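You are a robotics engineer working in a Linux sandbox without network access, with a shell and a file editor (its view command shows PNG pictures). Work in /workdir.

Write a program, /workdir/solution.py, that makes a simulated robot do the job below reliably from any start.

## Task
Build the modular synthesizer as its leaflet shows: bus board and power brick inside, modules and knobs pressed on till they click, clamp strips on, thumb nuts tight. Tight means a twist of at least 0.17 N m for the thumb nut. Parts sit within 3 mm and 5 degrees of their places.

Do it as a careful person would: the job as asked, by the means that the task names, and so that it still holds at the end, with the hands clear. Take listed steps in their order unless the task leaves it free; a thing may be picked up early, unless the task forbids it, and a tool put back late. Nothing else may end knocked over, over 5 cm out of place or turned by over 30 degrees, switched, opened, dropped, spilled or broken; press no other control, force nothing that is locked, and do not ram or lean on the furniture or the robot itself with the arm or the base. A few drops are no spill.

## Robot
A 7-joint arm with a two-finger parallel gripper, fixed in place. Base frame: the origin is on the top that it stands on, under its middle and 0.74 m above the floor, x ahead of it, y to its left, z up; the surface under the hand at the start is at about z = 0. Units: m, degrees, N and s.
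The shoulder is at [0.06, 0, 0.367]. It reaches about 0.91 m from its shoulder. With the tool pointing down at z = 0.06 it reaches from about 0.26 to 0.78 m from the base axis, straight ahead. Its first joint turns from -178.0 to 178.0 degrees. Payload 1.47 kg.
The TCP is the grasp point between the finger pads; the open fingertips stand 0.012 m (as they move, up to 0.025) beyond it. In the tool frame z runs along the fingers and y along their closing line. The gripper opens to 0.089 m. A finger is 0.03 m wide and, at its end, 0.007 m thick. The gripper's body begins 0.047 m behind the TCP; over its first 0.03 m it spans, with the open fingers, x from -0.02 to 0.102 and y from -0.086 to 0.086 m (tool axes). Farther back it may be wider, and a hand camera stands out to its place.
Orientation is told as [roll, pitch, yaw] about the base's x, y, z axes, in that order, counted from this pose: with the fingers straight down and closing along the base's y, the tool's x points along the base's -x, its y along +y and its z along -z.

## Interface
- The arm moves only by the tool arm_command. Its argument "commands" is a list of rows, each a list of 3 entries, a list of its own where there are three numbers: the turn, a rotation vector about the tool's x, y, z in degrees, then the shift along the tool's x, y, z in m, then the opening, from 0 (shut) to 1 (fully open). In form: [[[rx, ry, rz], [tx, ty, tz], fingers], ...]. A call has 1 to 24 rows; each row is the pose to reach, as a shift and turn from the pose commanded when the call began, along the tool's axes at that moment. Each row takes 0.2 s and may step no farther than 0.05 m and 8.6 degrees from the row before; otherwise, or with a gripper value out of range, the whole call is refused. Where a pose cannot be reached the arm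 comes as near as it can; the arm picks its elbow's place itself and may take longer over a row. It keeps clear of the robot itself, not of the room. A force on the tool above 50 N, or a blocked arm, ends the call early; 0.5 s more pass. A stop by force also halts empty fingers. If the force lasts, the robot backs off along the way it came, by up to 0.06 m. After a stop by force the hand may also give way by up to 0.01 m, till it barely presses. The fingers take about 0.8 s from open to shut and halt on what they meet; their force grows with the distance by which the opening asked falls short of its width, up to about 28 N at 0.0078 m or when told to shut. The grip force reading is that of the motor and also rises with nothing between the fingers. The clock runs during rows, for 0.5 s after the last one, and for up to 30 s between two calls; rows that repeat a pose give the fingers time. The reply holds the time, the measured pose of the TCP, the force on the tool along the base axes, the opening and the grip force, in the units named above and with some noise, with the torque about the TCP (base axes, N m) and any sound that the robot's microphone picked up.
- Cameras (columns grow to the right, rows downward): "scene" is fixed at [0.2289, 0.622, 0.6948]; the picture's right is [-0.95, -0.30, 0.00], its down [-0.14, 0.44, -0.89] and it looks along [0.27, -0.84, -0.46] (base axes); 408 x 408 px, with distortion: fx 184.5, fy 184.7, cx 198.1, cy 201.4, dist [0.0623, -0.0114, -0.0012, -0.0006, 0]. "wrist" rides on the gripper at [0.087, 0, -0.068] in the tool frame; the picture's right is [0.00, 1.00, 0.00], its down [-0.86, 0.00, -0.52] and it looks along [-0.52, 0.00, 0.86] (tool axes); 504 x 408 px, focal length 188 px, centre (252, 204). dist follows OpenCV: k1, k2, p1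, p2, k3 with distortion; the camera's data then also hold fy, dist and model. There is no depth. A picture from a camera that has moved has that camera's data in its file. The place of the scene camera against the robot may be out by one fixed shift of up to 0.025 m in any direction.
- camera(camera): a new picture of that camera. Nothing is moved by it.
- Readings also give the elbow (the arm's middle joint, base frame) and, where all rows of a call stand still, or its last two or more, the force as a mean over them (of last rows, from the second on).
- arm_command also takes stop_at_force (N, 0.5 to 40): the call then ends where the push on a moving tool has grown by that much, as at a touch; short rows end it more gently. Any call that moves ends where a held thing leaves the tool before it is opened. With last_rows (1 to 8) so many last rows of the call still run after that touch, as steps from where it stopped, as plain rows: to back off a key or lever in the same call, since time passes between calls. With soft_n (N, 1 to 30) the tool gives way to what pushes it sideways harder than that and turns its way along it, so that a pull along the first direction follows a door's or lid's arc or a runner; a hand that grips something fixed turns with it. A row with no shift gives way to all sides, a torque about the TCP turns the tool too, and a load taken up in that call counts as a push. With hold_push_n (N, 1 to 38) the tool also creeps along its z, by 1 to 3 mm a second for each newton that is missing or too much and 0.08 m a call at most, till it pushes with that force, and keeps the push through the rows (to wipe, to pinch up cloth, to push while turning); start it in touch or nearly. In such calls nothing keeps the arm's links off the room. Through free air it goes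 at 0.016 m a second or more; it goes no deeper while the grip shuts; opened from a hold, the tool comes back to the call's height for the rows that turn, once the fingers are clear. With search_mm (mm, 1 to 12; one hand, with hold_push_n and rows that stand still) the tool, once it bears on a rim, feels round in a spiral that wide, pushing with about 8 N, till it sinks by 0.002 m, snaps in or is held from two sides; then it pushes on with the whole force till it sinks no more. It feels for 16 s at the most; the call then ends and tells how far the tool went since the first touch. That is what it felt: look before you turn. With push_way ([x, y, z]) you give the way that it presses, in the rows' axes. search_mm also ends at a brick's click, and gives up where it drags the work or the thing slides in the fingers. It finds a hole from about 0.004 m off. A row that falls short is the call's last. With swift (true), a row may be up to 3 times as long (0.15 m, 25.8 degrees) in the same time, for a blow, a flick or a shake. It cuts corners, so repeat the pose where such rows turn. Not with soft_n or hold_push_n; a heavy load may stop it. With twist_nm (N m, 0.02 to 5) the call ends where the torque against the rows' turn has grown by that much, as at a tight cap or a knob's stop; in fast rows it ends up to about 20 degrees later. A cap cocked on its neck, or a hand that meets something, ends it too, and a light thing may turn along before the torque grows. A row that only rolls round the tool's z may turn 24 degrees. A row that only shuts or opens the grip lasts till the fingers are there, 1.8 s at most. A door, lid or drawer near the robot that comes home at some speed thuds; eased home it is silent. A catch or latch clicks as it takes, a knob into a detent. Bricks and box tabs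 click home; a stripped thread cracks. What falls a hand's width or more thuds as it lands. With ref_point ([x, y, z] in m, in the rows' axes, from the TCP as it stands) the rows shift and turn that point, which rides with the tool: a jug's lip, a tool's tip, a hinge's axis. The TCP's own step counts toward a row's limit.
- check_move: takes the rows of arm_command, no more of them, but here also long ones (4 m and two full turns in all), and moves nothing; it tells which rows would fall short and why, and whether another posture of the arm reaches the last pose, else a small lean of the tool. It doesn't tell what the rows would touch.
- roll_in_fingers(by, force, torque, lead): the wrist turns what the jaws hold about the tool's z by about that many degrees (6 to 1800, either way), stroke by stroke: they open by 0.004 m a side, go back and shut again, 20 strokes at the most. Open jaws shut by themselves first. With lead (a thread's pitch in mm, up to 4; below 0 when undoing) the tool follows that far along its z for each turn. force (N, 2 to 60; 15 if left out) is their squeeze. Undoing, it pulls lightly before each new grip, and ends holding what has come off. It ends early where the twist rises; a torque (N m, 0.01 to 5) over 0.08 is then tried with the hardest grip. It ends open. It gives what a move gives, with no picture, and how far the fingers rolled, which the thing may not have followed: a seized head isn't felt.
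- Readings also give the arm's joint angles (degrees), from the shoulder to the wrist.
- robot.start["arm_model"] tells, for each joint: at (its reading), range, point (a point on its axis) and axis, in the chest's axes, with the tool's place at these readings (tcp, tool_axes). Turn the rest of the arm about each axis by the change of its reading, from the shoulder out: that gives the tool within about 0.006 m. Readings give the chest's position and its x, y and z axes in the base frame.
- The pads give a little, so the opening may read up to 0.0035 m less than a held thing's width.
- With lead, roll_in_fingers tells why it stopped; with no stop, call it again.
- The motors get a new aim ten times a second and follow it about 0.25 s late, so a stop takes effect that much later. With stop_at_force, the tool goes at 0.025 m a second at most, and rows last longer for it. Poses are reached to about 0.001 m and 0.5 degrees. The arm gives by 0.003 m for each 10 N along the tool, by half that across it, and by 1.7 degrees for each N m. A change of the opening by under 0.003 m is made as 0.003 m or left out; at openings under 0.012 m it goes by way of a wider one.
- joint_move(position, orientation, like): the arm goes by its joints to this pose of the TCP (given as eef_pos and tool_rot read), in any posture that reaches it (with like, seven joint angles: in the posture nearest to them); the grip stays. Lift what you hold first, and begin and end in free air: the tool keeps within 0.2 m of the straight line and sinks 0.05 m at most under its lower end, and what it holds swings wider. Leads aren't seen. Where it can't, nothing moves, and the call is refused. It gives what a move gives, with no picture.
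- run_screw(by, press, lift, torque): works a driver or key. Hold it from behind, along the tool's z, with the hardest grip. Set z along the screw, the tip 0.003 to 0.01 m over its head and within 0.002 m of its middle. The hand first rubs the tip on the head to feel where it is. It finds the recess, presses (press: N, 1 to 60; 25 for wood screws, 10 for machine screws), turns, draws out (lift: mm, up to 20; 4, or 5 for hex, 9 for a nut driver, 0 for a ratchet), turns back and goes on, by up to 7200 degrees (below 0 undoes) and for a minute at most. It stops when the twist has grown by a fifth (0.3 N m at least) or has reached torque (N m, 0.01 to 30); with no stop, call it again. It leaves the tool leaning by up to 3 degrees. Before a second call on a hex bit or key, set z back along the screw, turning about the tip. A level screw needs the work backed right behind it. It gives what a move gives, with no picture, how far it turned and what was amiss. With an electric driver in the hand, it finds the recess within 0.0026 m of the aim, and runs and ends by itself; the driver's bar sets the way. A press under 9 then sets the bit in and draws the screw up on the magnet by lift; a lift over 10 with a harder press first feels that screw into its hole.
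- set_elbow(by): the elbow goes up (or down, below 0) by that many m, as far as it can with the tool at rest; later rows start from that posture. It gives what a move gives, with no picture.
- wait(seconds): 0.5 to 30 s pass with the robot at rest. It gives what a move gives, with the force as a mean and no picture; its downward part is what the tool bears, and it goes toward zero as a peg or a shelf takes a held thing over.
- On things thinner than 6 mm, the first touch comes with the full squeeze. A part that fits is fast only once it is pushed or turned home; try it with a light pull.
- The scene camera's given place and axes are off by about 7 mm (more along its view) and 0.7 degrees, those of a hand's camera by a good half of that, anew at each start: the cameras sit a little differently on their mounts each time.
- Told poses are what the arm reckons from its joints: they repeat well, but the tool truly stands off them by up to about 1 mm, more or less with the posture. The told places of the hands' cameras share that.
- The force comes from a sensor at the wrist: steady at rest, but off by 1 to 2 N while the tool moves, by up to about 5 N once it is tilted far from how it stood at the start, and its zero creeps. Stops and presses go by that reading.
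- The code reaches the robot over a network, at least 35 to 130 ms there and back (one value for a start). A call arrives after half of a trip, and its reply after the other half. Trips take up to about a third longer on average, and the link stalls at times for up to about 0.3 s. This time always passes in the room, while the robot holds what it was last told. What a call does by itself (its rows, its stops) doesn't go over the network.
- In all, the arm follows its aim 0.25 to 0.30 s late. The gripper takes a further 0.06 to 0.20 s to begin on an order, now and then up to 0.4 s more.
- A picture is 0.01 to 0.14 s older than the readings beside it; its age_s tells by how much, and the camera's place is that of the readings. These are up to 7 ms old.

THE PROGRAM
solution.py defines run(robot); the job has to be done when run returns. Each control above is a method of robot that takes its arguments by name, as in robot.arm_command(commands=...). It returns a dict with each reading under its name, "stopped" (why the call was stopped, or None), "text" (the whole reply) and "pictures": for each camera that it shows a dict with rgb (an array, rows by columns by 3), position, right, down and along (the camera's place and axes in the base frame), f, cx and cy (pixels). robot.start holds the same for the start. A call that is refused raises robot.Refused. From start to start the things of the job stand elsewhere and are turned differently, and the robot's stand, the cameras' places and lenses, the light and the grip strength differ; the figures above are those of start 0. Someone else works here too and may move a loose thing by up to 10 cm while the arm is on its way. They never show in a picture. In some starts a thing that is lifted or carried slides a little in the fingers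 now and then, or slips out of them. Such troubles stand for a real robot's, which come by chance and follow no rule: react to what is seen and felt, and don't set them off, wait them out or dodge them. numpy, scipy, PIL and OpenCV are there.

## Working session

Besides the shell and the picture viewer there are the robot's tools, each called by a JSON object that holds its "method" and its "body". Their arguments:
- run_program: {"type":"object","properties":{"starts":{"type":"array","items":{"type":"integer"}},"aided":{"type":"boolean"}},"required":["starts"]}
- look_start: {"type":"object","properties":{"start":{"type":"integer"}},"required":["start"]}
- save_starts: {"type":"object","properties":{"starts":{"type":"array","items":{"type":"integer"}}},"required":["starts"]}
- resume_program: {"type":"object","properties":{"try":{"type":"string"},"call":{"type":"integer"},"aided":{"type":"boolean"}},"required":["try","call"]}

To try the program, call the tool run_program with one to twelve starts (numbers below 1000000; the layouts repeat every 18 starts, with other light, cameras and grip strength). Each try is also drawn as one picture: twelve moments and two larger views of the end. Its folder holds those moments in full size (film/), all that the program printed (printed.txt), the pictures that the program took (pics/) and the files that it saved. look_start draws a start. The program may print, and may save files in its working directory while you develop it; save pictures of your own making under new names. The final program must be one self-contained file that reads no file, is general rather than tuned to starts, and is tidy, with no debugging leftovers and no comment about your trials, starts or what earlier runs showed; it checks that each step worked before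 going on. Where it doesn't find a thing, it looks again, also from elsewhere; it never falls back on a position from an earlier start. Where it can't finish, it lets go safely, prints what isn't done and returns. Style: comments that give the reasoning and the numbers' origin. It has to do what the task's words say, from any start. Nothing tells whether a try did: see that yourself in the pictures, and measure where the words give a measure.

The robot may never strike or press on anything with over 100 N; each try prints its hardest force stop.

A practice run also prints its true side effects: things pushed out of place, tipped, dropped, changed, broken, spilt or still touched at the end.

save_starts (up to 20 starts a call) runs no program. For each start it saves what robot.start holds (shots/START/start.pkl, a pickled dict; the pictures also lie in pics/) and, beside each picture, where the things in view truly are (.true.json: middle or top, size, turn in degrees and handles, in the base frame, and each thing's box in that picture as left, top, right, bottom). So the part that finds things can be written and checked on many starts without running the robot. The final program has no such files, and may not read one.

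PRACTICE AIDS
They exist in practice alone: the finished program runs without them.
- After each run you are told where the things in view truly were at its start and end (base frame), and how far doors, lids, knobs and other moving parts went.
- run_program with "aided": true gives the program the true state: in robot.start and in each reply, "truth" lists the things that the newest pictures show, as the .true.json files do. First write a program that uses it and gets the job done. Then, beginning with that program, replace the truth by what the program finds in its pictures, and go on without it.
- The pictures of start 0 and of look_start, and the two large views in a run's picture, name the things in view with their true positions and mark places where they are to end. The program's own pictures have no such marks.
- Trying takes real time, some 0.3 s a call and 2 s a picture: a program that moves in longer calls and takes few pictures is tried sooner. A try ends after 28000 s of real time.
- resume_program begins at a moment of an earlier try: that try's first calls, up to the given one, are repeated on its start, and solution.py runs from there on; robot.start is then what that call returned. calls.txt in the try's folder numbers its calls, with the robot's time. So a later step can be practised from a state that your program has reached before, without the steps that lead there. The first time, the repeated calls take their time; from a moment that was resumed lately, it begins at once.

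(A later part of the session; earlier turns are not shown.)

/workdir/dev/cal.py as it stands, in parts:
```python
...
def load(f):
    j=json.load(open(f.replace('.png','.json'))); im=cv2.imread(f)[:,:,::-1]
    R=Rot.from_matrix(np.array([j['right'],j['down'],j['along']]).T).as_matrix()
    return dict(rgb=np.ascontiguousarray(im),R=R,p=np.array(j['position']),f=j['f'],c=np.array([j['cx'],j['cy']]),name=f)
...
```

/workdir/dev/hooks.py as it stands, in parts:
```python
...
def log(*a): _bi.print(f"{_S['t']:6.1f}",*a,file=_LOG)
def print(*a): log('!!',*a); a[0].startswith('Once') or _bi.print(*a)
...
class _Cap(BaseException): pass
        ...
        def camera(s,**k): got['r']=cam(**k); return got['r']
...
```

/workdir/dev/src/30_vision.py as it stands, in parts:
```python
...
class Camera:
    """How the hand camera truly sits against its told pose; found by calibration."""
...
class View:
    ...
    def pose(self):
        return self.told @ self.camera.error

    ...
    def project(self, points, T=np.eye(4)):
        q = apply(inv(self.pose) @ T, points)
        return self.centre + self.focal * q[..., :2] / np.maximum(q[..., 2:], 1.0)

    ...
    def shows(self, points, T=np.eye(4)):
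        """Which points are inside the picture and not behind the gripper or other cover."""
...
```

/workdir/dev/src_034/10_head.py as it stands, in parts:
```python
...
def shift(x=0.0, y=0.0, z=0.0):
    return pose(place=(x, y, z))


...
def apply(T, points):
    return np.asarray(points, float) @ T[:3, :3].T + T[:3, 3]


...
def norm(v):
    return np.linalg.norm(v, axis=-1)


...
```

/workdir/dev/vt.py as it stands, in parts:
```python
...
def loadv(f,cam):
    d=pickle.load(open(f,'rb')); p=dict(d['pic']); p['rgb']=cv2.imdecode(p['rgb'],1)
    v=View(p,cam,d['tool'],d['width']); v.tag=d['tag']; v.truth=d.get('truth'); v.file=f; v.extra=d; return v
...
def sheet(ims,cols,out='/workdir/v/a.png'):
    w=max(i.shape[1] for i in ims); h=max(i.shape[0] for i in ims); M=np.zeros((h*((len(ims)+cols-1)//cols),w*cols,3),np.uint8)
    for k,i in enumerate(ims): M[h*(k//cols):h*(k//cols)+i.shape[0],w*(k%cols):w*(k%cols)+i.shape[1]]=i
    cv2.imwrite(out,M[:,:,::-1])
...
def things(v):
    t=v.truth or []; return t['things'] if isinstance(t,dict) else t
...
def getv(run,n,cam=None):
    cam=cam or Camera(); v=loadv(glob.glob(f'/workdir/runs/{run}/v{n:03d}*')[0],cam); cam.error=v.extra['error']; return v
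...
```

```bash
cd /workdir; cat dev/src/40_parts.py; cat dev/vt.py; cat dev/d4.py; cat dev/hooks.py; cat dev/build.sh
```

```text
# ----------------------------------------------------------------------------------------------
# The kit. Sizes were measured in the hand camera's pictures, heights of seats by touch.
# ----------------------------------------------------------------------------------------------

# A way to take a part: the lowest spot for the middle of the fingertips, the side that the
# camera is on (the jaws close across that), the part's width there, and for a poor hold how many
# degrees of extra lean it is worth to avoid it. A poor hold only serves to set the part down elsewhere.
Hold = namedtuple("Hold", "spot heading width poor", defaults=[0])

PITCH = 40.64                       # 8 units of the Eurorack grid: the width of a module's slot
STUD_X, STUD_Y = 122.0, 58.0
SHAFT_Y = 33.0
REST_HEIGHT = 18.0                  # of the ribs on which the strips and the bus board are laid out


def case_shape():
    """The case; x runs along it, and y from the brick's bay toward the bus board's pins."""
    shape = Shape("case", 50, 360)
    shape.levels = (0.0,)
    shape.blocks.append(box(103, 56, (0, 9)))
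    for side in (-1, 1):
        cheek = (side * 102.8, side * 139.6)
        shape.rectangle(cheek, 72.2, 50)
        shape.blocks += [box(cheek, 72.2, (0, 50)), box(103, (side * 56, side * 72.5), (0, 48)),
                         box(103, (side * 65.2, side * 72.5), (0, 50))]
        for y, z, inward, key in ((56, 48, 1, BRIGHTER), (65.2, 50, 1, BRIGHTER), (72.5, 50, -1, ANY)):
            shape.edge((-100, side * y, z), (100, side * y, z), (0, side * inward, 0), key, spacing=6)
        shape.edge((side * 102.4, -52, 9.5), (side * 102.4, 52, 9.5), (-side, 0, 0), spacing=6)
        shape.ring(side * 61, 26, 12, 6.7, GOLDEN)
        shape.solids.append(box(3, 3, (9, 22)) + (side * 61, 26, 0))
        shape.solids += [box(1.5, (51, 56) * np.array(side), (9, 46)) + (k * PITCH / 2, 0, 0) for k in (-3, -1, 1, 3)]
        for y in (-STUD_Y, STUD_Y):
            shape.ring(side * STUD_X, y, 68, 2.3, count=8)
            shape.solids.append(box(3, 3, (50, 68)) + (side * STUD_X, y, 0))
    shape.rectangle(28.5, (-47.6, -4.6), 14, BRIGHTER)
    shape.rectangle(25.6, (-44.7, -7.5), 14, DARKER)
    shape.solids.append(box(28.5, (-47.6, -4.6), (9, 14)))
    shape.mark((-27, 27), range(-40, -10, 4), 14, (5, 0, 0))
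    return shape


def tray_shape(x, y):
    shape = Shape("tray", 12, 180)
    shape.levels = (0.0,)
    shape.blocks.append(box(x, y, (0, 4)))
    for side in (-1, 1):    # the corners are rounded, so the rim's edges stop short of them
        for inset, key in ((0, DARKER), (5.5, BRIGHTER)):
            a, b = side * (x - inset), side * (y - inset)
            shape.edge((a, 12 - y, 12), (a, y - 12, 12), (-side, 0, 0), key, spacing=6)
            shape.edge((12 - x, b, 12), (x - 12, b, 12), (0, -side, 0), key, spacing=6)
        shape.solids += [box((side * x, side * (x - 5)), y, (0, 12.5)), box(x, (side * y, side * (y - 5)), (0, 12.5))]
    return shape


def bus_shape():
    shape = Shape("bus board", 2, 180)
    shape.levels = (REST_HEIGHT, 6.0)      # on its rest, or half off it
    shape.guesses = [turn(x=angle) for angle in (-40, -20, 20, 40)]
    shape.cuboid(92.3, 20, (0, 2), GREENER)
    for x in PITCH * np.arange(-2, 3):
        shape.cuboid((x - 5, x + 5), 11.3, (2, 12.5), BLACK_ON_GREEN)
        shape.rectangle((x - 2.1, x + 2.1), 10, 12.8, GOLD_ON_BLACK)
    for x in (-61, 61):
        shape.ring(x, 0, 2, 3.4, count=8)
    shape.paint("green", (-71, -51, -27, -14, 14, 27, 51, 71), (-12, 0, 12), 2)
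    shape.holds = [Hold((x, 0, 4.5), 90, 10) for x in (0, -PITCH, PITCH)]      # by a header
    return shape


def brick_shape():
    shape = Shape("power brick", 18, 180)
    shape.rectangle(24.4, 17.4, 18.2, BRIGHTER, spacing=3)
    for x, side in product(range(-18, 19, 6), (-1, 1)):      # its seven vents
        shape.edge((x + 0.9 * side, -12, 18.2), (x + 0.9 * side, 12, 18.2), (-side, 0, 0), DARKER, spacing=6)
    shape.solids.append(box(25, 18, (0, 18)))
    shape.paint("grey", (-21, 21), (-15, 0, 15), 18.2)
    shape.holds = [Hold((0, 0, 8.5), 90, 50), Hold((0, 0, 8.5), 0, 36)]        # above the bay's fence
    for aside in (0, 14, -14, 24, -24):     # where it lies hemmed in: by its top edge or a corner
        shape.holds += [Hold((0, aside, 13), 90, 50, 20 + abs(aside)), Hold((aside, 0, 13), 0, 36, 20 + abs(aside))]
    return shape


def module_shape(name, colour, shafts):
    """A module; its name is printed on the side that goes to the case's front, at y below zero."""
    shape = Shape(f"{name} module", 22, 360)
    shape.rectangle(20, 64.3, 22.2)
    shape.cuboid(4.7, 10.2, (22, 44), DARKER, 3)
    shape.blocks += [box(20, 64.3, (20, 22)), box(16, 54.4, (0, 20))]
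    shape.solids += [box(3, (y - 3, y + 3), (22, 37)) for y in shafts]
    # The word at the back is under 13 mm long; the name is 22 mm long with one shaft, 32 with two.
    letters = np.arange(7.5, 10.6 if len(shafts) == 1 else 15.1, 0.75)
    shape.mark(np.r_[-letters, letters], (-17.5, -16.5, -15.5), 22.2, (0, 4.5, 0))
    if len(shafts) == 1:    # four jacks take the second shaft's place
        shape.mark((-12, -9, -6, 6, 9, 12), (-28, -41), 23, (0, 6.5, 0))
    shape.paint(colour, (-14, 14), (-56, -48, 24, 34, 44, 56), 22.2)
    shape.holds = [Hold((0, 0, 27), heading, width) for heading, width in ((90, 10), (-90, 10), (0, 22), (180, 22))]

    # It may lean on something, lie on its side (79 degrees) or on its handle (125), and then shows its body.
    tumbled = Shape(shape.name, 22, 360)
    tumbled.cuboid(20, 64.3, (20, 22.2), ANY)
    tumbled.cuboid(16, 54.4, (0, 20), ANY)
    tumbled.cuboid(4.7, 10.2, (22, 44), DARKER, 3)
    tumbled.solids, tumbled.marks, tumbled.paints = shape.solids, shape.marks, shape.paints
    tumbled.tilts = [turn(y=side * roll) for roll in (30, 55, 79, 125) for side in (-1, 1)] + [turn(x=20), turn(x=-20)]
    # Where the handle lies against something, only a corner of it can be pinched.
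    tumbled.holds = shape.holds + [Hold((x, 0, 27), heading, 22, 2 * abs(x)) for x in (-8, 8, -16, 16) for heading in (0, 180)]
    shape.may_lie_as(tumbled)
    return shape


def strip_shape():
    shape = Shape("clamp strip", 8, 180)
    shape.levels = (REST_HEIGHT, 2.0)
    shape.proof = LIKELY        # rails, rims and the mat's lines all look somewhat like it
    shape.rectangle(134, 7.9, 8.1)
    for x in (-STUD_X, STUD_X):
        shape.ring(x, 0, 8.1, 3.9, DARKER)
    shape.blocks.append(box(134, 8, (0, 8)))
    shape.paint("grey", range(-110, 111, 20), (0,), 8.1)
    # Half a slot off its middle the fingers pass between two shafts, and the camera sees one hole.
    shape.holds = [Hold((PITCH / 2, 0, 2), 0, 16), Hold((PITCH / 2, 0, 2), 180, 16)]
    shape.holds += [Hold((x, 0, 2), heading, 16, x) for x in (80, 110, 128) for heading in (0, 180)]

    on_edge = Shape(shape.name, 16, 180)
    on_edge.cuboid(134, 4, (0, 16), ANY)
    on_edge.rectangle(134, 4, 16.1)
    on_edge.paint("grey", range(-110, 111, 20), (0,), 16.1)
    on_edge.holds = [Hold((x, 0, 5), heading, 8, x) for x in (0, 80, 110, 128) for heading in (0, 180)]
    shape.may_lie_as(on_edge, turn(x=45))       # from 27 degrees on it falls flat by itself
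    return shape


def add_falls(shape, radius, depth):
    """A round part may lie on its side, with its top toward +x, or on its head. A quarter turn in
    the hand brings it one lie nearer to upright. On its side it is taken at the top's end, so that
    the fingers reach only a few mm below it once it stands. Next to a wall it is taken with the
    fingers' edge, since they are wider than it is."""
    by_edge = [Hold((x, 0, 3.5), 0, 2 * radius, 30) for x in (8, -8)]
    shape.holds += by_edge
    side = shape.laid(turn(y=90), radius, 360)
    side.guesses = [turn(z=angle) for angle in range(45, 360, 45)]
    side.holds = [Hold((6, 0, 2.5), heading, 2 * radius) for heading in (180, 0)]
    side.holds += [Hold((x, 0, 3.5), heading, 2 * radius, 30) for x in (12, -8) for heading in (180, 0)]
    side.holds += [Hold((0, y, 3.5), heading, shape.height, 40) for y in (0, 8, -8) for heading in (90, -90)]
    shape.may_lie_as(side, turn(y=-80))
    head = shape.laid(turn(y=180), depth, 0)
    head.holds = [Hold((0, 0, 2.5), heading, 2 * radius) for heading in (180, 0)] + by_edge
    shape.may_lie_as(head, turn(y=-87))


def nut_shape():
    """A knurled head, 9 mm high, on a narrow boss."""
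    shape = Shape("thumb nut", 14, 0)
    shape.barrel(12.1, 5.3, 14.2, GOLDEN)
    shape.barrel(7, 0, 5.3, ANY)
    for z, face in ((14.2, UP), (0, -UP)):
        shape.ring(0, 0, z, 3, DARKER, face, count=14)
    shape.paint("brass", (-7, -4, 4, 7), (-6, 6), 10)
    shape.holds = [Hold((0, 0, 3.5), 0, 24)]
    add_falls(shape, 12, 10)
    return shape


def knob_shape():
    shape = Shape("knob", 17, 0)
    shape.barrel(9.9, 0, 16.5, DARKER)
    shape.ring(0, 0, 17.3, 7.5, BRIGHTER, count=24)
    shape.ring(0, 0, 0, 3.2, ANY, -UP, count=8)
    shape.solids.append(box(7.5, 7.5, (16.5, 17)))
    shape.paint("black", (-3, 3), (-3, 3), 12)
    shape.holds = [Hold((0, 0, 4.5), 0, 20)]
    add_falls(shape, 10, 17)
    return shape


CASE, BUS, BRICK, STRIP, NUT, KNOB = case_shape(), bus_shape(), brick_shape(), strip_shape(), nut_shape(), knob_shape()
TRAYS = (tray_shape(120.5, 148.5), tray_shape(105.5, 93.5))
# The modules from left to right, as the leaflet shows them: name, colour and the shafts' places.
RACK = (("red", "red", (-SHAFT_Y, SHAFT_Y)), ("blue", "blue", (SHAFT_Y,)), ("yellow", "yellow", (-SHAFT_Y, SHAFT_Y)),
        ("green", "green", (SHAFT_Y,)), ("white", "grey", (SHAFT_Y,)))

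# A part's place in the case; by how much it stands above that when only set down; how far it slides
# down its pins, fence, ribs, stud or shaft to get there; and what takes it home.
Seat = namedtuple("Seat", "shape place proud guided finish")

# The leaflet's steps. It has the knobs last, and they would leave the fingers no room at the strips.
STEPS = (
    [Seat(BUS, (0, 26, 13), 0, 9, None), Seat(BRICK, (0, -26, 8), 0, 6, None)],
    [Seat(module_shape(*module), ((k - 2) * PITCH, 0, 28), 0.9, 17, "press") for k, module in enumerate(RACK)],
    [Seat(STRIP, (0, y, 50), 0, 18, None) for y in (STUD_Y, -STUD_Y)],
    [Seat(NUT, (x * STUD_X, y * STUD_Y, 58), 5.3, 4.7, "tighten") for x, y in ((-1, 1), (1, -1), (1, 1), (-1, -1))],
    [Seat(KNOB, ((k - 2) * PITCH, y, 52), 1.0, 12, "press") for k, module in enumerate(RACK) for y in module[2]],
)
SEATS = [seat for step in STEPS for seat in step]

FIXTURES = np.array([box(2000, 2000, (-50, 0)), *STAND])        # the table and the robot
# The leaflets stand behind the mat; the hand keeps out of that part of the bench, told in the case's frame.
LEAFLETS = np.array([box(900, (335, 700), (0, 300))])
import glob,pickle,time,json,sys
for _f in sorted(glob.glob('/workdir/dev/src/[0-9]*.py')): exec(compile(open(_f).read(),_f,'exec'))
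np.set_printoptions(precision=2, suppress=True, linewidth=200)
def loadv(f,cam):
    d=pickle.load(open(f,'rb')); p=dict(d['pic']); p['rgb']=cv2.imdecode(p['rgb'],1)
    v=View(p,cam,d['tool'],d['width']); v.tag=d['tag']; v.truth=d.get('truth'); v.file=f; v.extra=d; return v
def loadrun(run,cam=None):
    cam=cam or Camera(); return [loadv(f,cam) for f in sorted(glob.glob(run+'/v[0-9]*.pkl'))],cam
def truth(start):
    tr={}
    for t in json.load(open(f'/workdir/shots/{start%18}/pics/000_scene.true.json'))['things']:
        tr.setdefault(t['name'].split()[0],[]).append(shift(*np.array(t['centre'])*1000)@turn(z=t['yaw'])@shift(z=-t['size'][2]*500))
    return tr
def draw(v,items,sc=3,crop=None,gam=1.4):
    im=cv2.resize((255*(v.image/255)**(1/gam)).astype(np.uint8),None,fx=sc,fy=sc,interpolation=cv2.INTER_CUBIC)
    for shape,T in items:
        P,n,f,c=v.edges(shape,T,2.0); u=v.project(P,T)
        for a,b,k in zip(u,f,c):
            good=k>0.5 and norm(a-b)<1
            cv2.circle(im,tuple(np.round(((a+0.5)*sc-0.5)*8).astype(int)),8,(0,255,255) if good else (255,0,255),-1,cv2.LINE_AA,3)
    if crop:
        c=(v.project(np.array([0,0,items[0][0].top/2]),items[0][1])*sc).astype(int); im=cv2.getRectSubPix(im,crop,tuple(map(float,c)))
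    return im
def sheet(ims,cols,out='/workdir/v/a.png'):
    w=max(i.shape[1] for i in ims); h=max(i.shape[0] for i in ims); M=np.zeros((h*((len(ims)+cols-1)//cols),w*cols,3),np.uint8)
    for k,i in enumerate(ims): M[h*(k//cols):h*(k//cols)+i.shape[0],w*(k%cols):w*(k%cols)+i.shape[1]]=i
    cv2.imwrite(out,M[:,:,::-1])
def geofit(make,g,obs,names,prior=1.5,iters=4):
    """fit geometry numbers g[names] of make(g) on obs=[(views,T,slack,cam)], alternating with poses"""
    g=dict(g); g0=dict(g)
    for it in range(iters):
        S=make(g); A=[];B=[]; Sd=[make({**g,n:g[n]+0.002}) for n in names]; H=np.eye(len(names))/prior**2; r=-np.array([g[n]-g0[n] for n in names])/prior**2
        for k,(views,T,slack,cam) in enumerate(obs):
            T=fit(views,S,T,slack,2.5,camera=cam); obs[k]=(views,T,slack,cam); Js=[];ms=[];ws=[]
            for v in views:
                P,n,f,c=v.edges(S,T,2.0); u=v.project(P,T); m=((f-u)*n).sum(1); eye=apply(inv(T),v.pose[:3,3])
                cols=[]
                for D in Sd:
                    Q=D.seen_from(eye)[:,0]; d=norm(P[:,None]-Q[None]); Q=Q[d.argmin(1)]; Q=np.where(d.min(1)[:,None]<0.02,Q,P)
                    cols.append(((v.project(Q,T)-u)*n).sum(1)/0.002)
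                for p in np.eye(6)*.01: cols.append(((v.project(P,T@nudge(p))-u)*n).sum(1)/.01)
                Js.append(np.stack(cols,1)); ms.append(m); ws.append(c/(1+(m/0.5)**2)/0.25)
            J,m,w=map(np.concatenate,(Js,ms,ws)); N=len(names); F=J.T*w@J; b=J.T@(w*m); F[N:,N:]+=np.diag(np.array(slack,float)**-2)
            K=F[:N,N:]@np.linalg.inv(F[N:,N:]); H+=F[:N,:N]-K@F[N:,:N]; r+=b[:N]-K@b[N:]
        st=np.linalg.solve(H,r)
        for n,s in zip(names,st): g[n]=round(float(g[n]+s),2)
    return g
def things(v):
    t=v.truth or []; return t['things'] if isinstance(t,dict) else t
def nm(s): return s.name[:3]+('','/side/','/head/')[s.part.lies.index(s)]
def pp(T): return f"[{T[0,3]:.1f} {T[1,3]:.1f} {T[2,3]:.1f} y{yaw_of(T):.0f} T{tilt_of(T):.0f}]"
def getv(run,n,cam=None):
    cam=cam or Camera(); v=loadv(glob.glob(f'/workdir/runs/{run}/v{n:03d}*')[0],cam); cam.error=v.extra['error']; return v
def scene_of(run,v):
    d=pickle.load(open('/workdir/shots/0/start.pkl','rb')); B=Builder(type('R',(),dict(start=d))); sc=B.scene; sc.camera=v.camera; sc.mount=inv(v.extra["tool"])@v.pose
    sc.bench=v.extra['case']; sc.case=Thing(CASE,sc.bench); sc.set_built([SEATS[k] for k in v.extra['built']])
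    for f in sorted(glob.glob(f'/workdir/runs/{run}/v0*survey.pkl'))[:3]:
        w=loadv(f,v.camera); sc.overviews.append(w)
        for x,y,_ in NEAR_BY:
            c=apply(w.extra['case'],(x,y,10))
            if norm(c[:2]-w.pose[:2,3])<220:
                for S in TRAYS:
                    for T,s in detect(w,S,c,110,1):
                        if s>SURE: sc.trays[S]=Thing(S,grounded(T),w,s)
    return B,sc
# d4.py run x y z n... crops round a base-frame place
exec(open('/workdir/dev/vt.py').read())
run=sys.argv[1].replace('_','_start'); p=np.array(sys.argv[2:5],float); ims=[]
for n in map(int,sys.argv[5:]):
    v=getv(run,n); d=norm(p-v.pose[:3,3]); u=v.project(p)
    if not v.shows(p[None])[0]: continue
    print(n,v.tag,round(d),[(t['tilt'],t['centre']) for t in things(v) if 'centre' in t and norm(np.array(t['centre'])*1000-p)<15],end='; ')
    im=cv2.resize((255*(v.image/255)**(1/1.4)).astype(np.uint8),None,fx=d/40,fy=d/40,interpolation=cv2.INTER_CUBIC)
    ims.append(cv2.getRectSubPix(im,(300,300),tuple(map(float,u*d/40))))
sheet(ims[:15],5)


# ---- development hooks (not part of the final program)
import pickle as _pk, time as _tm, functools as _ft, traceback as _tb, builtins as _bi, os as _os
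np.set_printoptions(precision=2, suppress=True, linewidth=200)
_LOG=open('log.txt','a',buffering=1); _T0=_tm.time(); _S=dict(n=0,t=0,calls=0,scene=None)
def log(*a): _bi.print(f"{_S['t']:6.1f}",*a,file=_LOG)
def print(*a): log('!!',*a); a[0].startswith('Once') or _bi.print(*a)
_STD=('time_s','eef_pos','tool_rot','ft_force','moment','width','finger_force','joint angles','elbow','joints allow','chest','mean force')
def _p(T): return f"[{T[0,3]:.1f} {T[1,3]:.1f} {T[2,3]:.1f} y{yaw_of(T):.1f}"+(f" T{min(tilt_of(T),180-tilt_of(T)):.1f}" if 0.3<tilt_of(T)<179.7 else '')+"]"
def _c(T):
    sc=_S['scene']; return _p(inv(sc.case.pose)@T if sc and sc.case else T)
def _n(s): return s.name[:3]+('','/side/','/head/')[s.part.lies.index(s)]
_call=Arm.call
class _Cap(BaseException): pass
def _call2(self,control,**k):
    if _S['t']>2300: raise _Cap
    try: r=_call(self,control,**k)
    except Trouble as t: log('REFUSED',str(t)[:200]); raise
    _S['tr']=r.get('truth'); _S['tr']=_S['tr']['things'] if isinstance(_S['tr'],dict) else _S['tr']; _S['t']=r['time_s']; _S['calls']+=1
    ex=[l[:400 if control!='arm_command' else 160].replace('the force on the tool changed by as much as was asked','TOUCH').split('; the comm')[0] for l in r['text'].split('\n') if not l.startswith(_STD)]
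    log(f"   #{_S['calls']} {control[:4]}{len(k.get('commands',''))}",*[f'{a[:6]}={v}' for a,v in k.items() if a in('hold_push_n','search_mm')],_c(self.tool),'F',r['ft_force'],'w',round(self.width,1),self.joints.round().astype(int),' | '.join(ex)); return r
Arm.call=_call2
_snap=Scene.snap
def _snap2(self):
    _S['scene']=self; arm=self.arm; cam=arm.robot.camera; got={}
    class R:
        def camera(s,**k): got['r']=cam(**k); return got['r']
    real=arm.robot; arm.robot=R()
    try: v=_snap(self)
    finally: arm.robot=real
    _S['n']+=1; _S['calls']+=1; v.n=_S['n']; d=got['r']; p=dict(d['pictures']['wrist']); p['rgb']=cv2.imencode('.png',p['rgb'])[1]
    tag=_tb.extract_stack()[-2].name; tag=tag if tag!='look' else [f.name for f in _tb.extract_stack()[:-2] if f.name!='w'][-1]
    _pk.dump(dict(pic=p,tool=arm.tool,width=arm.width,tag=tag,truth=d.get('truth'),error=self.camera.error,case=self.case and self.case.pose,
        built=[SEATS.index(s) for s in self.built],loose=[(t.shape.name,t.pose) for t in self.loose],load=arm.load and (arm.load.shape.name,arm.load.pose)),open(f"v{v.n:03d}_{tag}.pkl",'wb'))
    tr=d.get('truth') or []; tr=tr['things'] if isinstance(tr,dict) else tr
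    odd=[f"{t['name']} tilt {t['tilt']} "+_c(shift(*np.array(t['centre'])*1000)@turn(z=t['yaw'])) for t in tr if t.get('tilt',0)>8 and 'centre' in t and t['name'].split()[-1] in('module','nut','knob','strip','brick','board') and (self.built or t['tilt']>50)]
    log(f"   #{_S['calls']} v{v.n} {tag}",*odd); return v
Scene.snap=_snap2
def _hook(cls,name,after):
    f=getattr(cls,name)
    def w(self,*a,**k):
        pre=after(self,None,*a) if after.__name__=='both' else None
        r=f(self,*a,**k); after(self,(r,pre),*a); return r
    setattr(cls,name,w)
_hook(Scene,'calibrate',lambda s,r,c: log('calibrated',s.camera.error[:3,3],turn_of(s.camera.error),_p(r[0])))
_hook(Scene,'survey',lambda s,r,*a: log('survey',*[f"{_n(t.shape)}{t.score:.2f}{_c(t.pose)}" for t in s.loose+list(s.trays.values())]))
_hook(Scene,'note',lambda s,r,v,shape,c,rad,*a: rad==160 and log('note',*[f"{_n(t.shape)}{t.score:.2f}{_c(t.pose)}" for t in s.loose if t.view and t.view.n==v.n]))
def both(s,r,t,v):
    if r is None: return t.pose,t.view
    log('confirm',_n(t.shape),r[0],getattr(r[1][1],'n',''),[round(float(x.support(t.shape,t.pose)),2) for x in (r[1][1],v) if x],_c(t.pose),'moved',np.round(gap(t.pose,r[1][0]),1))
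_hook(Scene,'confirm',both)
def both(s,r,v):
    if r is None: return s.case.pose
    log('case',r[0],round(float(v.support(s.case.shape,s.case.pose)),2),_p(s.case.pose))
_hook(Scene,'track_case',both)
def _sits(s,r,seat,v,proud=0):
    P=s.seat_pose(seat,proud); T=fit([v],seat.shape,P,(3,3,.7,.5,.5,3 if seat.shape.symmetry else .01),3); log('sits' if seat not in s.built else 'review',seat.shape.name,r[0],round(float(v.support(seat.shape,T)),2),_p(inv(P)@T))
_hook(Scene,'sits',_sits)
def both(s,r,v):
    L=s.arm.load
    if r is None: return L.pose
    D=L.pose@inv(r[1]); tip=np.array([0,0,20.]); log('load',L.shape.name,[round(float(v.support(L.shape,s.arm.tool@P)),2) for P in (r[1],L.pose)],apply(D,tip)-tip,turn_of(D))
_hook(Builder,'measure_load',both)
def both(s,r,goal,*a):
    if r: log('lowered',r[0],'off',s.tool[:3,3]-goal[:3,3])
_hook(Arm,'lower',both)
def both(s,r,t,origin,g):
    if r is None: log('take',_n(t.shape),'tool on part',_p(g.tool),'open',g.opening,'tool',_p(origin@g.tool))
_hook(Builder,'take',both)
def both(s,r,seat):
    log('=== done' if r else '=== install',seat.shape.name,np.round(seat.place),'real',round(_tm.time()-_T0),'cpu',round(_tm.process_time()))
_hook(Builder,'install',both)
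_run=run
def run(robot):
    try: _run(robot)
    except _Cap: print('TIME CAP')
    except BaseException: log(_tb.format_exc()); raise
#!/bin/bash
# build.sh [dev|final] [extra file]
cd /workdir; cat dev/src/*.py > solution.py; [ "$1" != final ] && cat dev/hooks.py $2 >> solution.py; python3 -m py_compile solution.py && wc -l solution.py
```

```bash
cd /workdir; cat dev/src/20_arm.py; ls runs | tail -40; du -sh runs; df -h . | tail -1
```

```text
# ----------------------------------------------------------------------------------------------
# The arm
# ----------------------------------------------------------------------------------------------

DOWN = turn(y=180)          # the tool's axes at roll = pitch = yaw = 0
FULL_OPENING = 89.0
FINGER_HALF_WIDTH = 15.0
TRAVEL_HEIGHT = 88.0        # the highest thing on the way is a nut just set on its stud, 77 mm
STAND = np.array([box((-150, 132), 146, (0, 102)), box((-10, 130), 70, (0, 450))])      # and the column on it


def tip_reach(width):
    """How far the fingertips stand beyond the TCP: they swing on 55 mm links, from 12 mm
    when open to 25 mm when nearly shut."""
    return np.sqrt(55.0 ** 2 - (width / 2 - 9.0) ** 2) - 30.0


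def hand(heading, lean=0.0):
    """The tool pointing down with its camera on the side `heading`, leaning about the jaws'
    closing line so that the fingers point `lean` degrees toward the camera's side."""
    return turn(z=heading + 180) @ DOWN @ turn(y=lean)


def gripper_blocks(width):
    """The gripper's bulk in the tool frame. A finger is 7 mm thick at its end and gains 0.3 mm for
    each mm up to its knuckle. The last block is the camera with its bracket."""
    tip, half = tip_reach(width), width / 2
    blocks = [box(39, 60, (-260, -47))]
    for side in (-1, 1):
        for start, end, thickness in ((0, 7, 9), (7, 16, 11.5), (16, 36, 17), (36, 50, 26), (50, 85, 42)):
            blocks.append(box(FINGER_HALF_WIDTH, (side * half, side * (half + thickness)), (tip - end, tip - start)))
    return np.array(blocks + [box((39, 102), 45, (-100, -47))])


class Kinematics:
    """The chain of joints told in robot.start, to judge reach and to pick postures."""

    def __init__(self, start):
        model = start["arm_model"]
        chest = pose(np.array(start["chest axes"]).T, np.array(start["chest position"]) / MM)
        self.zero = np.radians(model["at"])
        self.limits = np.radians(model["range"])
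        self.points = apply(chest, np.array(model["point"]) / MM)
        self.axes = unit(np.array(model["axis"]) @ chest[:3, :3].T)
        axes = Rotation.from_matrix(np.array(model["tool_axes"]).T).as_matrix()
        self.tool = chest @ pose(axes, np.array(model["tcp"]) / MM)

    def polar(self, T):
        """Distance and bearing of a pose from the first joint's axis."""
        x, y = T[:2, 3] - self.points[0, :2]
        return np.hypot(x, y), np.degrees(np.arctan2(y, x))

    def roll(self, T):
        """About the last joint's angle at T; it is zero with the camera on the outer side."""
        return wrap(self.polar(T)[1] - yaw_of(T))

    def forward(self, q):
        T, points, axes = np.eye(4), [], []
        turns = Rotation.from_rotvec(self.axes * (q - self.zero)[:, None]).as_matrix()
        for R, point, axis in zip(turns, self.points, self.axes):
            points.append(apply(T, point))
            axes.append(T[:3, :3] @ axis)
            T = T @ pose(R, point - R @ point)
        return T @ self.tool, np.array(points), np.array(axes)

    def posture(self, T):
        """Joint angles for T with the elbow up. None where a joint would be near its end, or the
        wrist, which is some 80 mm thick, below the travel height."""
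        low, high = self.limits[:, 0] + np.radians(6), self.limits[:, 1] - np.radians(6)
        low[3] = np.radians(14)     # straighter than this the elbow gains under 5 mm and locks up
        low[4], high[4] = np.radians([-95, 95])     # the wrist cannot flip over on a straight way
        q = np.radians([self.polar(T)[1], 15, 0, 110, 0, 55, self.roll(T)])
        mobility = np.array([1, 1, 0.3, 1, 1, 1, 1])    # joint 3 would swing the elbow sideways
        lever = 300.0                                    # mm per radian, to weigh turns with shifts
        for _ in range(30):
            tool, points, axes = self.forward(q)
            error = np.r_[T[:3, 3] - tool[:3, 3], lever * np.radians(turn_of(T @ inv(tool)))]
            if norm(error) < 0.3:
                return np.degrees(q) if points[5, 2] > TRAVEL_HEIGHT + 40 else None
            J = np.r_[np.cross(axes, tool[:3, 3] - points).T, lever * axes.T] * mobility
            step = mobility * (J.T @ np.linalg.solve(J @ J.T + 25 * np.eye(6), error))
            q = np.clip(q + step * min(1, 0.3 / np.abs(step).max()), low, high)
        return None

    def reaches(self, T):
        """The arm refuses poses in which its gripper, reckoned some 145 mm wide, meets its stand."""
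        return clearance(T, gripper_blocks(62), np.eye(4), STAND) > 0 and self.posture(T) is not None

    def is_calm(self, T):
        """Leaning sideways with a nearly straight wrist, the arm tends to swing its elbow right round."""
        twist, bend = np.abs(self.posture(T)[4:6])
        return twist < 35 or bend > 20

    def eased(self, T, by):
        """T moved toward the middle of the arm's reach."""
        distance, bearing = self.polar(T)
        return shift(*turn(z=bearing)[:3, 0] * by * np.sign(450 - distance)) @ T

    def raised(self, T, by):
        """T higher up, and eased as far as that takes."""
        options = [shift(z=by) @ self.eased(T, aside) for aside in range(0, 90, 10)]
        return next(filter(self.reaches, options), options[0])


class Arm:
    """Moves the tool to poses in the base frame and keeps the newest readings."""

    def __init__(self, robot):
        self.robot = robot
        self.kin = Kinematics(robot.start)
        self.opening = FULL_OPENING
        self.load = None        # what is held: a Thing whose pose is in the tool frame
        self.clicks = 0
        self.short = False      # whether the last rows fell short for want of reach
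        self._read(robot.start)

    def _read(self, reply):
        axes = Rotation.from_euler("xyz", reply["tool_rot"], degrees=True).as_matrix()
        self.tool = pose(axes, np.array(reply["eef_pos"]) / MM) @ DOWN
        self.aim = self.tool
        self.width = reply["width"] / MM
        self.force = np.array(reply["ft_force"])
        self.joints = np.array(reply["joint angles"])
        self.stopped = bool(reply["stopped"])
        self.clicks += any(word in str(reply.get("heard")) for word in ("snap", "click"))

    def call(self, control, **arguments):
        try:
            reply = getattr(self.robot, control)(**arguments)
        except self.robot.Refused as refusal:
            raise Trouble(f"{control} was refused: {refusal}") from None
        self._read(reply)
        return reply

    def send(self, poses, **options):
        """Rows count from the pose last commanded. That is not told and the readings scatter
        round it by some 0.3 mm, so it is carried along here and only eased toward them."""
        steps = [inv(self.aim) @ T for T in poses]
        rows = [[turn_of(step).round(4).tolist(), (step[:3, 3] * MM).round(6).tolist(),
                 float(min(self.opening / FULL_OPENING, 1))] for step in steps]
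        self.call("arm_command", commands=rows, **options)
        distance, angle = gap(self.tool, poses[-1])
        arrived = distance < 2.5 and angle < 1.5 and not self.stopped
        self.short = not (arrived or self.stopped or "hold_push_n" in options)
        if arrived and "hold_push_n" not in options:
            error = inv(poses[-1]) @ self.tool
            self.aim = poses[-1] @ nudge(0.25 * np.r_[error[:3, 3], turn_of(error)])
        return arrived

    def through(self, goals, steps=48.0, **options):
        """Straight lines through the goals, in rows of these lengths. True if it got to the end."""
        poses = [self.aim]
        for goal, step in zip(goals, np.broadcast_to(steps, len(goals))):
            start = poses[-1]
            way = inv(start) @ goal
            count = int(max(norm(way[:3, 3]) / step, norm(turn_of(way)) / 8.0)) + 1
            poses += [start @ nudge(np.r_[way[:3, 3], turn_of(way)] * (k + 1) / count) for k in range(count)]
        return all(self.send(poses[k:k + 24], **options) for k in range(1, len(poses), 24))

    def grip(self, opening):
        self.opening = opening
        self.send([self.aim] * 2)

    def roll(self, angle, opening, **options):
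        """Sets the grip, then turns the tool about its own axis. True if it went all the way."""
        self.opening = opening
        return self.send([self.aim @ turn(z=part) for part in np.linspace(0, angle, 9)], **options)

    def lower(self, goal, feel, beyond):
        """Comes straight down on the goal and up to `beyond` past it. True if it touched. Over the
        last `feel` mm it goes at 10 mm/s, so that the stop's lag of 0.25 s adds under 10 N."""
        feel = min(feel, max(self.aim[2, 3] - goal[2, 3], 0))
        self.through([at_height(goal, self.aim[2, 3]), shift(z=feel) @ goal, shift(z=-beyond) @ goal],
                     (48, 48, 2), stop_at_force=4)
        return self.stopped

    def headroom(self, T):
        """How high over the table the hand and its load are at the pose T."""
        low = lowest(T, gripper_blocks(self.opening))
        return min(low, lowest(T @ self.load.pose, self.load.shape.bulk)) if self.load else low

    def overhead(self, T, height=TRAVEL_HEIGHT):
        """T raised, if need be, till the hand and its load are this high over the table."""
        missing = height - self.headroom(T)
        return self.kin.raised(T, missing) if missing > 1 else T

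    def glide(self, goal):
        """Up, across and down to the goal. The way across follows a blend of the two postures,
        so the wrist turns the way round that it can go. True if it got there."""
        start, end = self.overhead(self.aim), self.overhead(goal)
        first, last = self.kin.posture(start), self.kin.posture(end)
        if last is None:
            raise Trouble("a pose is out of reach")
        first = self.joints if first is None else first
        count = int(max(gap(start, end)[0] / 38, np.abs(last - first).max() / 15)) + 1
        way = [start] if gap(start, self.aim)[0] > 1 else []
        for s in np.arange(1, count) / count:
            T = self.kin.forward(np.radians(first + s * (last - first)))[0]
            way.append(at_height(T, start[2, 3] + s * (end[2, 3] - start[2, 3])))
        return self.through(way + [end, goal, goal])

    def swing(self, goal):
        """Goes by the joints into the elbow-up posture at the goal, high above the table."""
        posture = self.kin.posture(goal)
        if posture is None:
            raise Trouble("a pose is out of reach")
        angles = Rotation.from_matrix((goal @ DOWN)[:3, :3]).as_euler("xyz", degrees=True)
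        self.call("joint_move", position=(goal[:3, 3] * MM).tolist(), orientation=angles.tolist(),
                  like=posture.tolist())

    def hop(self, goal):
        """Swings over the goal. On such a way the tool may sink by 50 mm, and a long load dips."""
        height = TRAVEL_HEIGHT + 50 + (self.load.shape.radius / 3 if self.load else 0)
        self.through([self.overhead(self.aim, height)])
        for _ in range(3):      # an elbow that has swung round meets the column on a straight way up
            if self.short and self.headroom(self.tool) < height - 25:
                self.through([self.kin.eased(self.overhead(self.aim, height), 40)], stop_at_force=4)
        if not self.stopped and self.headroom(self.tool) > height - 25:
            with suppress(Trouble):
                self.swing(self.overhead(goal, height))

    def travel(self, goal):
        """Goes to the goal over all things on the bench. True if it got there. Left to itself the
        elbow drifts sideways, down toward the bench or into a joint's end, and close to the column
        the forearm then meets it. A hop sets that right; a load goes on one only if the arm fell short."""
        upright = self.kin.posture(self.aim)
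        drifted = upright is None or np.abs(upright - self.joints)[[0, 2, 4]].max() > 40
        distance = self.kin.polar(goal)[0]
        far = gap(self.aim, goal)[0] > (30 if distance < 280 else 100)
        first = drifted and self.short or (drifted or distance < 170) and far and not self.load
        self.stopped = False
        for by_joints in (first, True):
            if by_joints:
                self.hop(goal)
            if not self.stopped and self.glide(goal):
                return True
            if self.stopped:
                break
        return False
033_start122
034_start116
034_start118
034_start123
034_start124
034_start125
034_start126
034_start127
034_start128
034_start129
034_start130
034_start131
034_start132
035_start116
036_start116
037_start116
038_start133
038_start134
038_start135
038_start136
038_start137
038_start138
038_start139
038_start140
038_start141
038_start142
038_start143
038_start144
039_start145
039_start146
039_start147
039_start148
039_start149
039_start150
039_start151
039_start152
039_start153
039_start154
039_start155
039_start157
9.3G	runs
/dev/vda        252G   11G   71G  14% /
```

```bash
cd /workdir; python3 dev/d4.py 039_151 281 -197 8 57 76 77 86 87 113 114 139; cp v/a.png v/b.png; python3 dev/d4.py 039_151 422 -249 14 140 151 167 168 169 170; python3 - <<'E'
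import cv2,numpy as np
a=cv2.imread('/workdir/v/b.png');b=cv2.imread('/workdir/v/a.png')
cv2.imwrite('/workdir/v/a.png',np.vstack([a,b]))
E
```

```text
57 locate 299 []; 76 locate 158 []; 77 take 153 []; 86 survey 384 []; 87 locate 158 []; 113 locate 159 []; 114 take 153 []; 139 locate 159 []; 140 locate 246 []; 151 survey 199 []; 167 locate 156 []; 168 locate 154 []; 169 take 147 []; 170 locate 241 []; 
```

View /workdir/v/a.png

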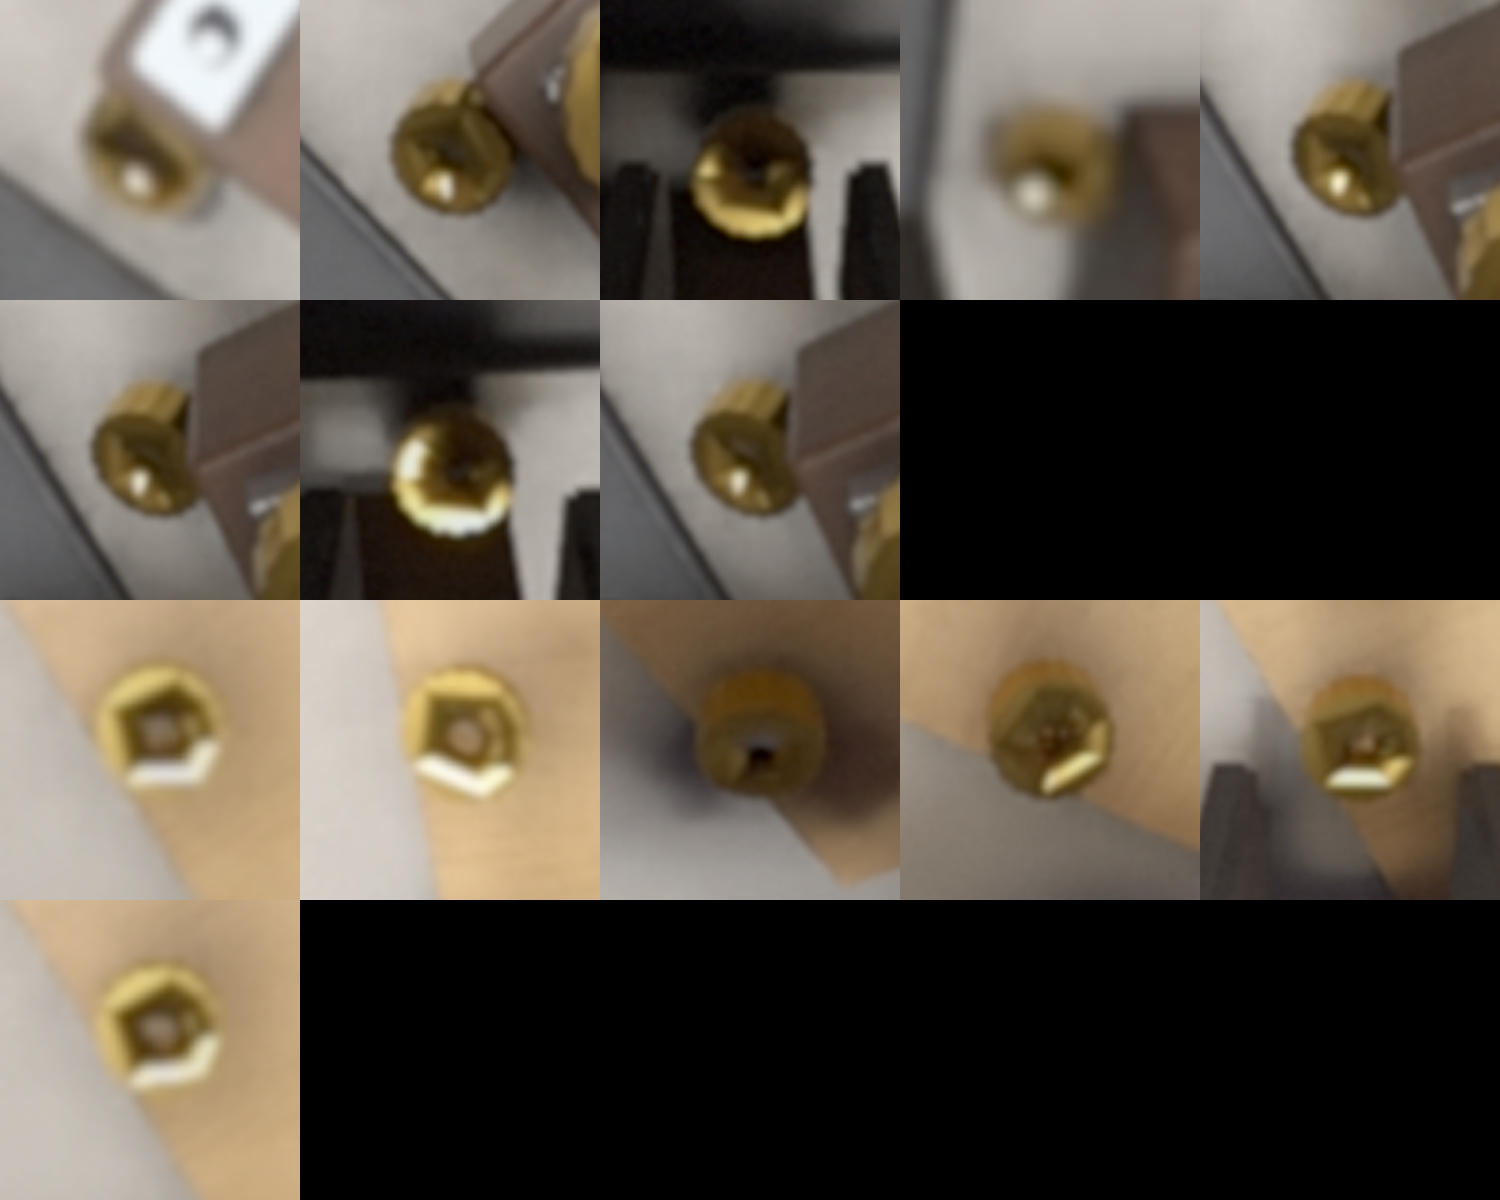

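```bash
cd /workdir; cat dev/f4.py; cat dev/f2.py; grep -l "thumb nut tilt 1[5-9][0-9]" runs/*/log.txt; for r in 010_start18 010_start22 012_start4 012_start8; do echo $r; grep -c "nut tilt 1[5-9][0-9]" runs/$r/log.txt; done; grep -l "thu/head/" runs/*/log.txt
```

```text
exec(open('/workdir/dev/vt.py').read())
import re
by={s.shape.name[:3]:s.shape for s in SEATS}
for f in sorted(sum((glob.glob(f'/workdir/runs/{p}*/log.txt') for p in sys.argv[1:]),[])):
    run=f.split('/')[3]; last=None; k=0
    for l in open(f,errors='ignore'):
        m=re.search(r'#\d+ v(\d+) ',l)
        if m: last=int(m.group(1))
        m=re.search(r'confirm (\w+)(/side/|/head/)? False (\d+) .*\] \[(\S+) (\S+) (\S+) y([-\d.]+)',l)
        if m and k<4:
            k+=1; part=by[m.group(1)]; shape=part.lies[(None,'/side/','/head/').index(m.group(2))]
            a=getv(run,int(m.group(3))); b=getv(run,last,a.camera); C=b.extra['case']; B,sc=scene_of(run,b)
            T=C@shift(*map(float,m.group(4,5,6)))@turn(z=float(m.group(7)))
            T=min((P for n,P in b.extra['loose'] if n==shape.name),key=lambda P:gap(P,T)[0])
            t=Thing(shape,T,a,.8); sc.loose=[t]; ok=sc.confirm(t,b); F,s=settle([b],shape,T,5,True)
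            print(run[:3],run[-3:],nm(shape),b.tag,pp(inv(C)@T),'| now',ok,'single',round(s,2),np.round(gap(F,T),1),pp(inv(C)@t.pose) if ok else '')
exec(open('/workdir/dev/vt.py').read())
import re
W=SEATS[6].shape
for f in sorted(sum((glob.glob(f'/workdir/runs/{p}*/log.txt') for p in ('027','033','034')),[])):
    run=f.split('/')[3]; last=None
    for l in open(f,errors='ignore'):
        m=re.search(r'#\d+ v(\d+) ',l)
        if m: last=int(m.group(1))
        m=re.search(r'confirm (thu|whi|pow|bus) True (\d+) .*\] \[(\S+) (\S+) (\S+) y(\S+) T(\S+)\]',l)
        if m and float(m.group(7))>1.5 and float(m.group(5))<30 and (m.group(1)!='bus' or float(m.group(7))<12 and m.group(2)=='8'):
            shape=dict(thu=NUT,whi=W,pow=BRICK,bus=BUS)[m.group(1)]
            a=getv(run,int(m.group(2))); b=getv(run,last,a.camera); C=b.extra['case']; B,sc=scene_of(run,b)
            T=C@shift(*map(float,m.group(3,4,5)))@turn(z=float(m.group(6)))
            T=min((P for n,P in b.extra['loose'] if n==shape.name),key=lambda P:gap(P,T)[0])
            t=Thing(shape,T,a,.8); sc.loose=[t]; ok=sc.confirm(t,b)
            print(run[:3],run[-3:],m.group(1),l[l.index('True'):].split('moved')[0].strip()[5:],'| now',ok,pp(inv(C)@t.pose),round(float(b.support(shape,t.pose)),2))
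runs/010_start18/log.txt
runs/012_start8/log.txt
010_start18
34
010_start22
0
012_start4
0
012_start8
386
runs/012_start0/log.txt
runs/012_start2/log.txt
runs/012_start8/log.txt
runs/024_start75/log.txt
runs/025_start75/log.txt
runs/027_start108/log.txt
runs/027_start112/log.txt
runs/032_start112/log.txt
runs/039_start151/log.txt
runs/039_start153/log.txt
runs/039_start154/log.txt
```

```bash
cd /workdir; cat > dev/n1.py <<'E'
# gathers close views of loose nuts: (run, n, pose, label)
exec(open('/workdir/dev/vt.py').read())
import re
out=[]
for f in sorted(sum((glob.glob(f'/workdir/runs/{p}*/log.txt') for p in ('034','038','039')),[])):
    run=f.split('/')[3]; last=None; k=0
    if run in('039_start151',): continue
    for l in open(f,errors='ignore'):
        m=re.search(r'#\d+ v(\d+) ',l)
        if m: last=int(m.group(1))
        if 'Once more: the thumb' in l: break
        m=re.search(r'confirm thu True (\d+) .*\] \[(\S+) (\S+) (\S+) y([-\d.]+)',l)
        if m:
            b=getv(run,last); out.append((run,last,b.extra['case']@shift(*map(float,m.group(2,3,4))),'up'))
for run in ('010_start18','012_start8','010_start22','012_start4'):
    for f in sorted(glob.glob(f'/workdir/runs/{run}/v*.pkl')):
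        v=loadv(f,Camera()); 
        if 'error' not in v.extra: continue
        v.camera.error=v.extra['error']
        for t in things(v):
            if t['name'].endswith('nut') and t.get('tilt',0)>165:
                p=np.array(t['centre'])*1000
                if norm(p-v.pose[:3,3])<260 and v.shows(p[None])[0]: out.append((run,int(f.split('/')[-1][1:4]),shift(*p)@shift(z=-7),'head'))
for n in (76,77,87,113,114,139): out.append(('039_start151',n,shift(281,-197,0),'head'))
for n in (140,151,167,168,169,170): out.append(('039_start151',n,shift(422,-249,6),'head'))
pickle.dump(out,open('/tmp/nuts.pkl','wb'))
import collections; print(collections.Counter((r,l) for r,_,_,l in out if l=='head'),sum(l=='up' for *_,l in out))
E
python3 dev/n1.py; for r in 024_start75 025_start75 027_start108 027_start112 032_start112 039_start153 039_start154 012_start0 012_start2; do echo $r; grep "confirm thu/head/ True" runs/$r/log.txt | head -4; done
```

```text
Counter({('012_start8', 'head'): 90, ('039_start151', 'head'): 12, ('010_start18', 'head'): 6}) 269
024_start75
025_start75
1717.2 confirm thu/head/ True 182 [0.73, 0.66] [152.4 -27.8 6.2 y-134.8 T16.9] moved [ 5.4 17.1]
027_start108
027_start112
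1009.5 confirm thu/head/ True 80 [0.66, 0.74] [128.5 64.2 62.6 y-89.6] moved [ 8.  34.2]
2183.4 confirm thu/head/ True 245 [0.73, 0.55] [120.2 57.9 65.2 y-87.6 T15.5] moved [10.2 37.2]
032_start112
3225.1 confirm thu/head/ True 403 [0.8, 0.9] [190.4 -24.9 4.5 y8.1] moved [7.3 0. ]
3238.9 confirm thu/head/ True 424 [0.71, 0.77] [189.6 -24.7 4.5 y-21.9] moved [0.9 0. ]
3322.4 confirm thu/head/ True 435 [0.73, 0.89] [184.6 -22.4 4.5 y-89.3] moved [ 2.8 16.3]
039_start153
039_start154
012_start0
 523.5 confirm thu/head/ True [0.73, 0.53] [98.4 0.9 58.2 y-134.7 T0.3] moved [9.9 0. ]
012_start2
```

```bash
cd /workdir; cat > dev/n2.py <<'E'
exec(open('/workdir/dev/vt.py').read())
D=pickle.load(open('/tmp/nuts.pkl','rb'))
for n in (403,424,435):
    v=getv('032_start112',n); D.append(('032_start112',n,v.extra['case']@shift(189,-24,4.5),'head'))
rng=np.random.default_rng(0)
up=[d for d in D if d[3]=='up']; hd=[d for d in D if d[3]=='head']
hd=[d for d in hd if d[0]!='012_start8']+[d for d in hd if d[0]=='012_start8'][::9]
pick=[up[k] for k in rng.choice(len(up),40,False)]+hd
ims=[]
for run,n,T,l in pick:
    v=getv(run,n); p=apply(T,(0,0,10)); d=norm(p-v.pose[:3,3]); u=v.project(p)
    im=cv2.resize((255*(v.image/255)**(1/1.4)).astype(np.uint8),None,fx=d/50,fy=d/50,interpolation=cv2.INTER_CUBIC)
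    im=cv2.getRectSubPix(im,(150,150),tuple(map(float,u*d/50))); cv2.putText(im,f'{run[-3:]} {n} {l[0]}',(2,12),0,0.4,(255,0,0)); ims.append(im)
sheet(ims,10)
E
python3 dev/n2.py
```

```text
(no output)
```

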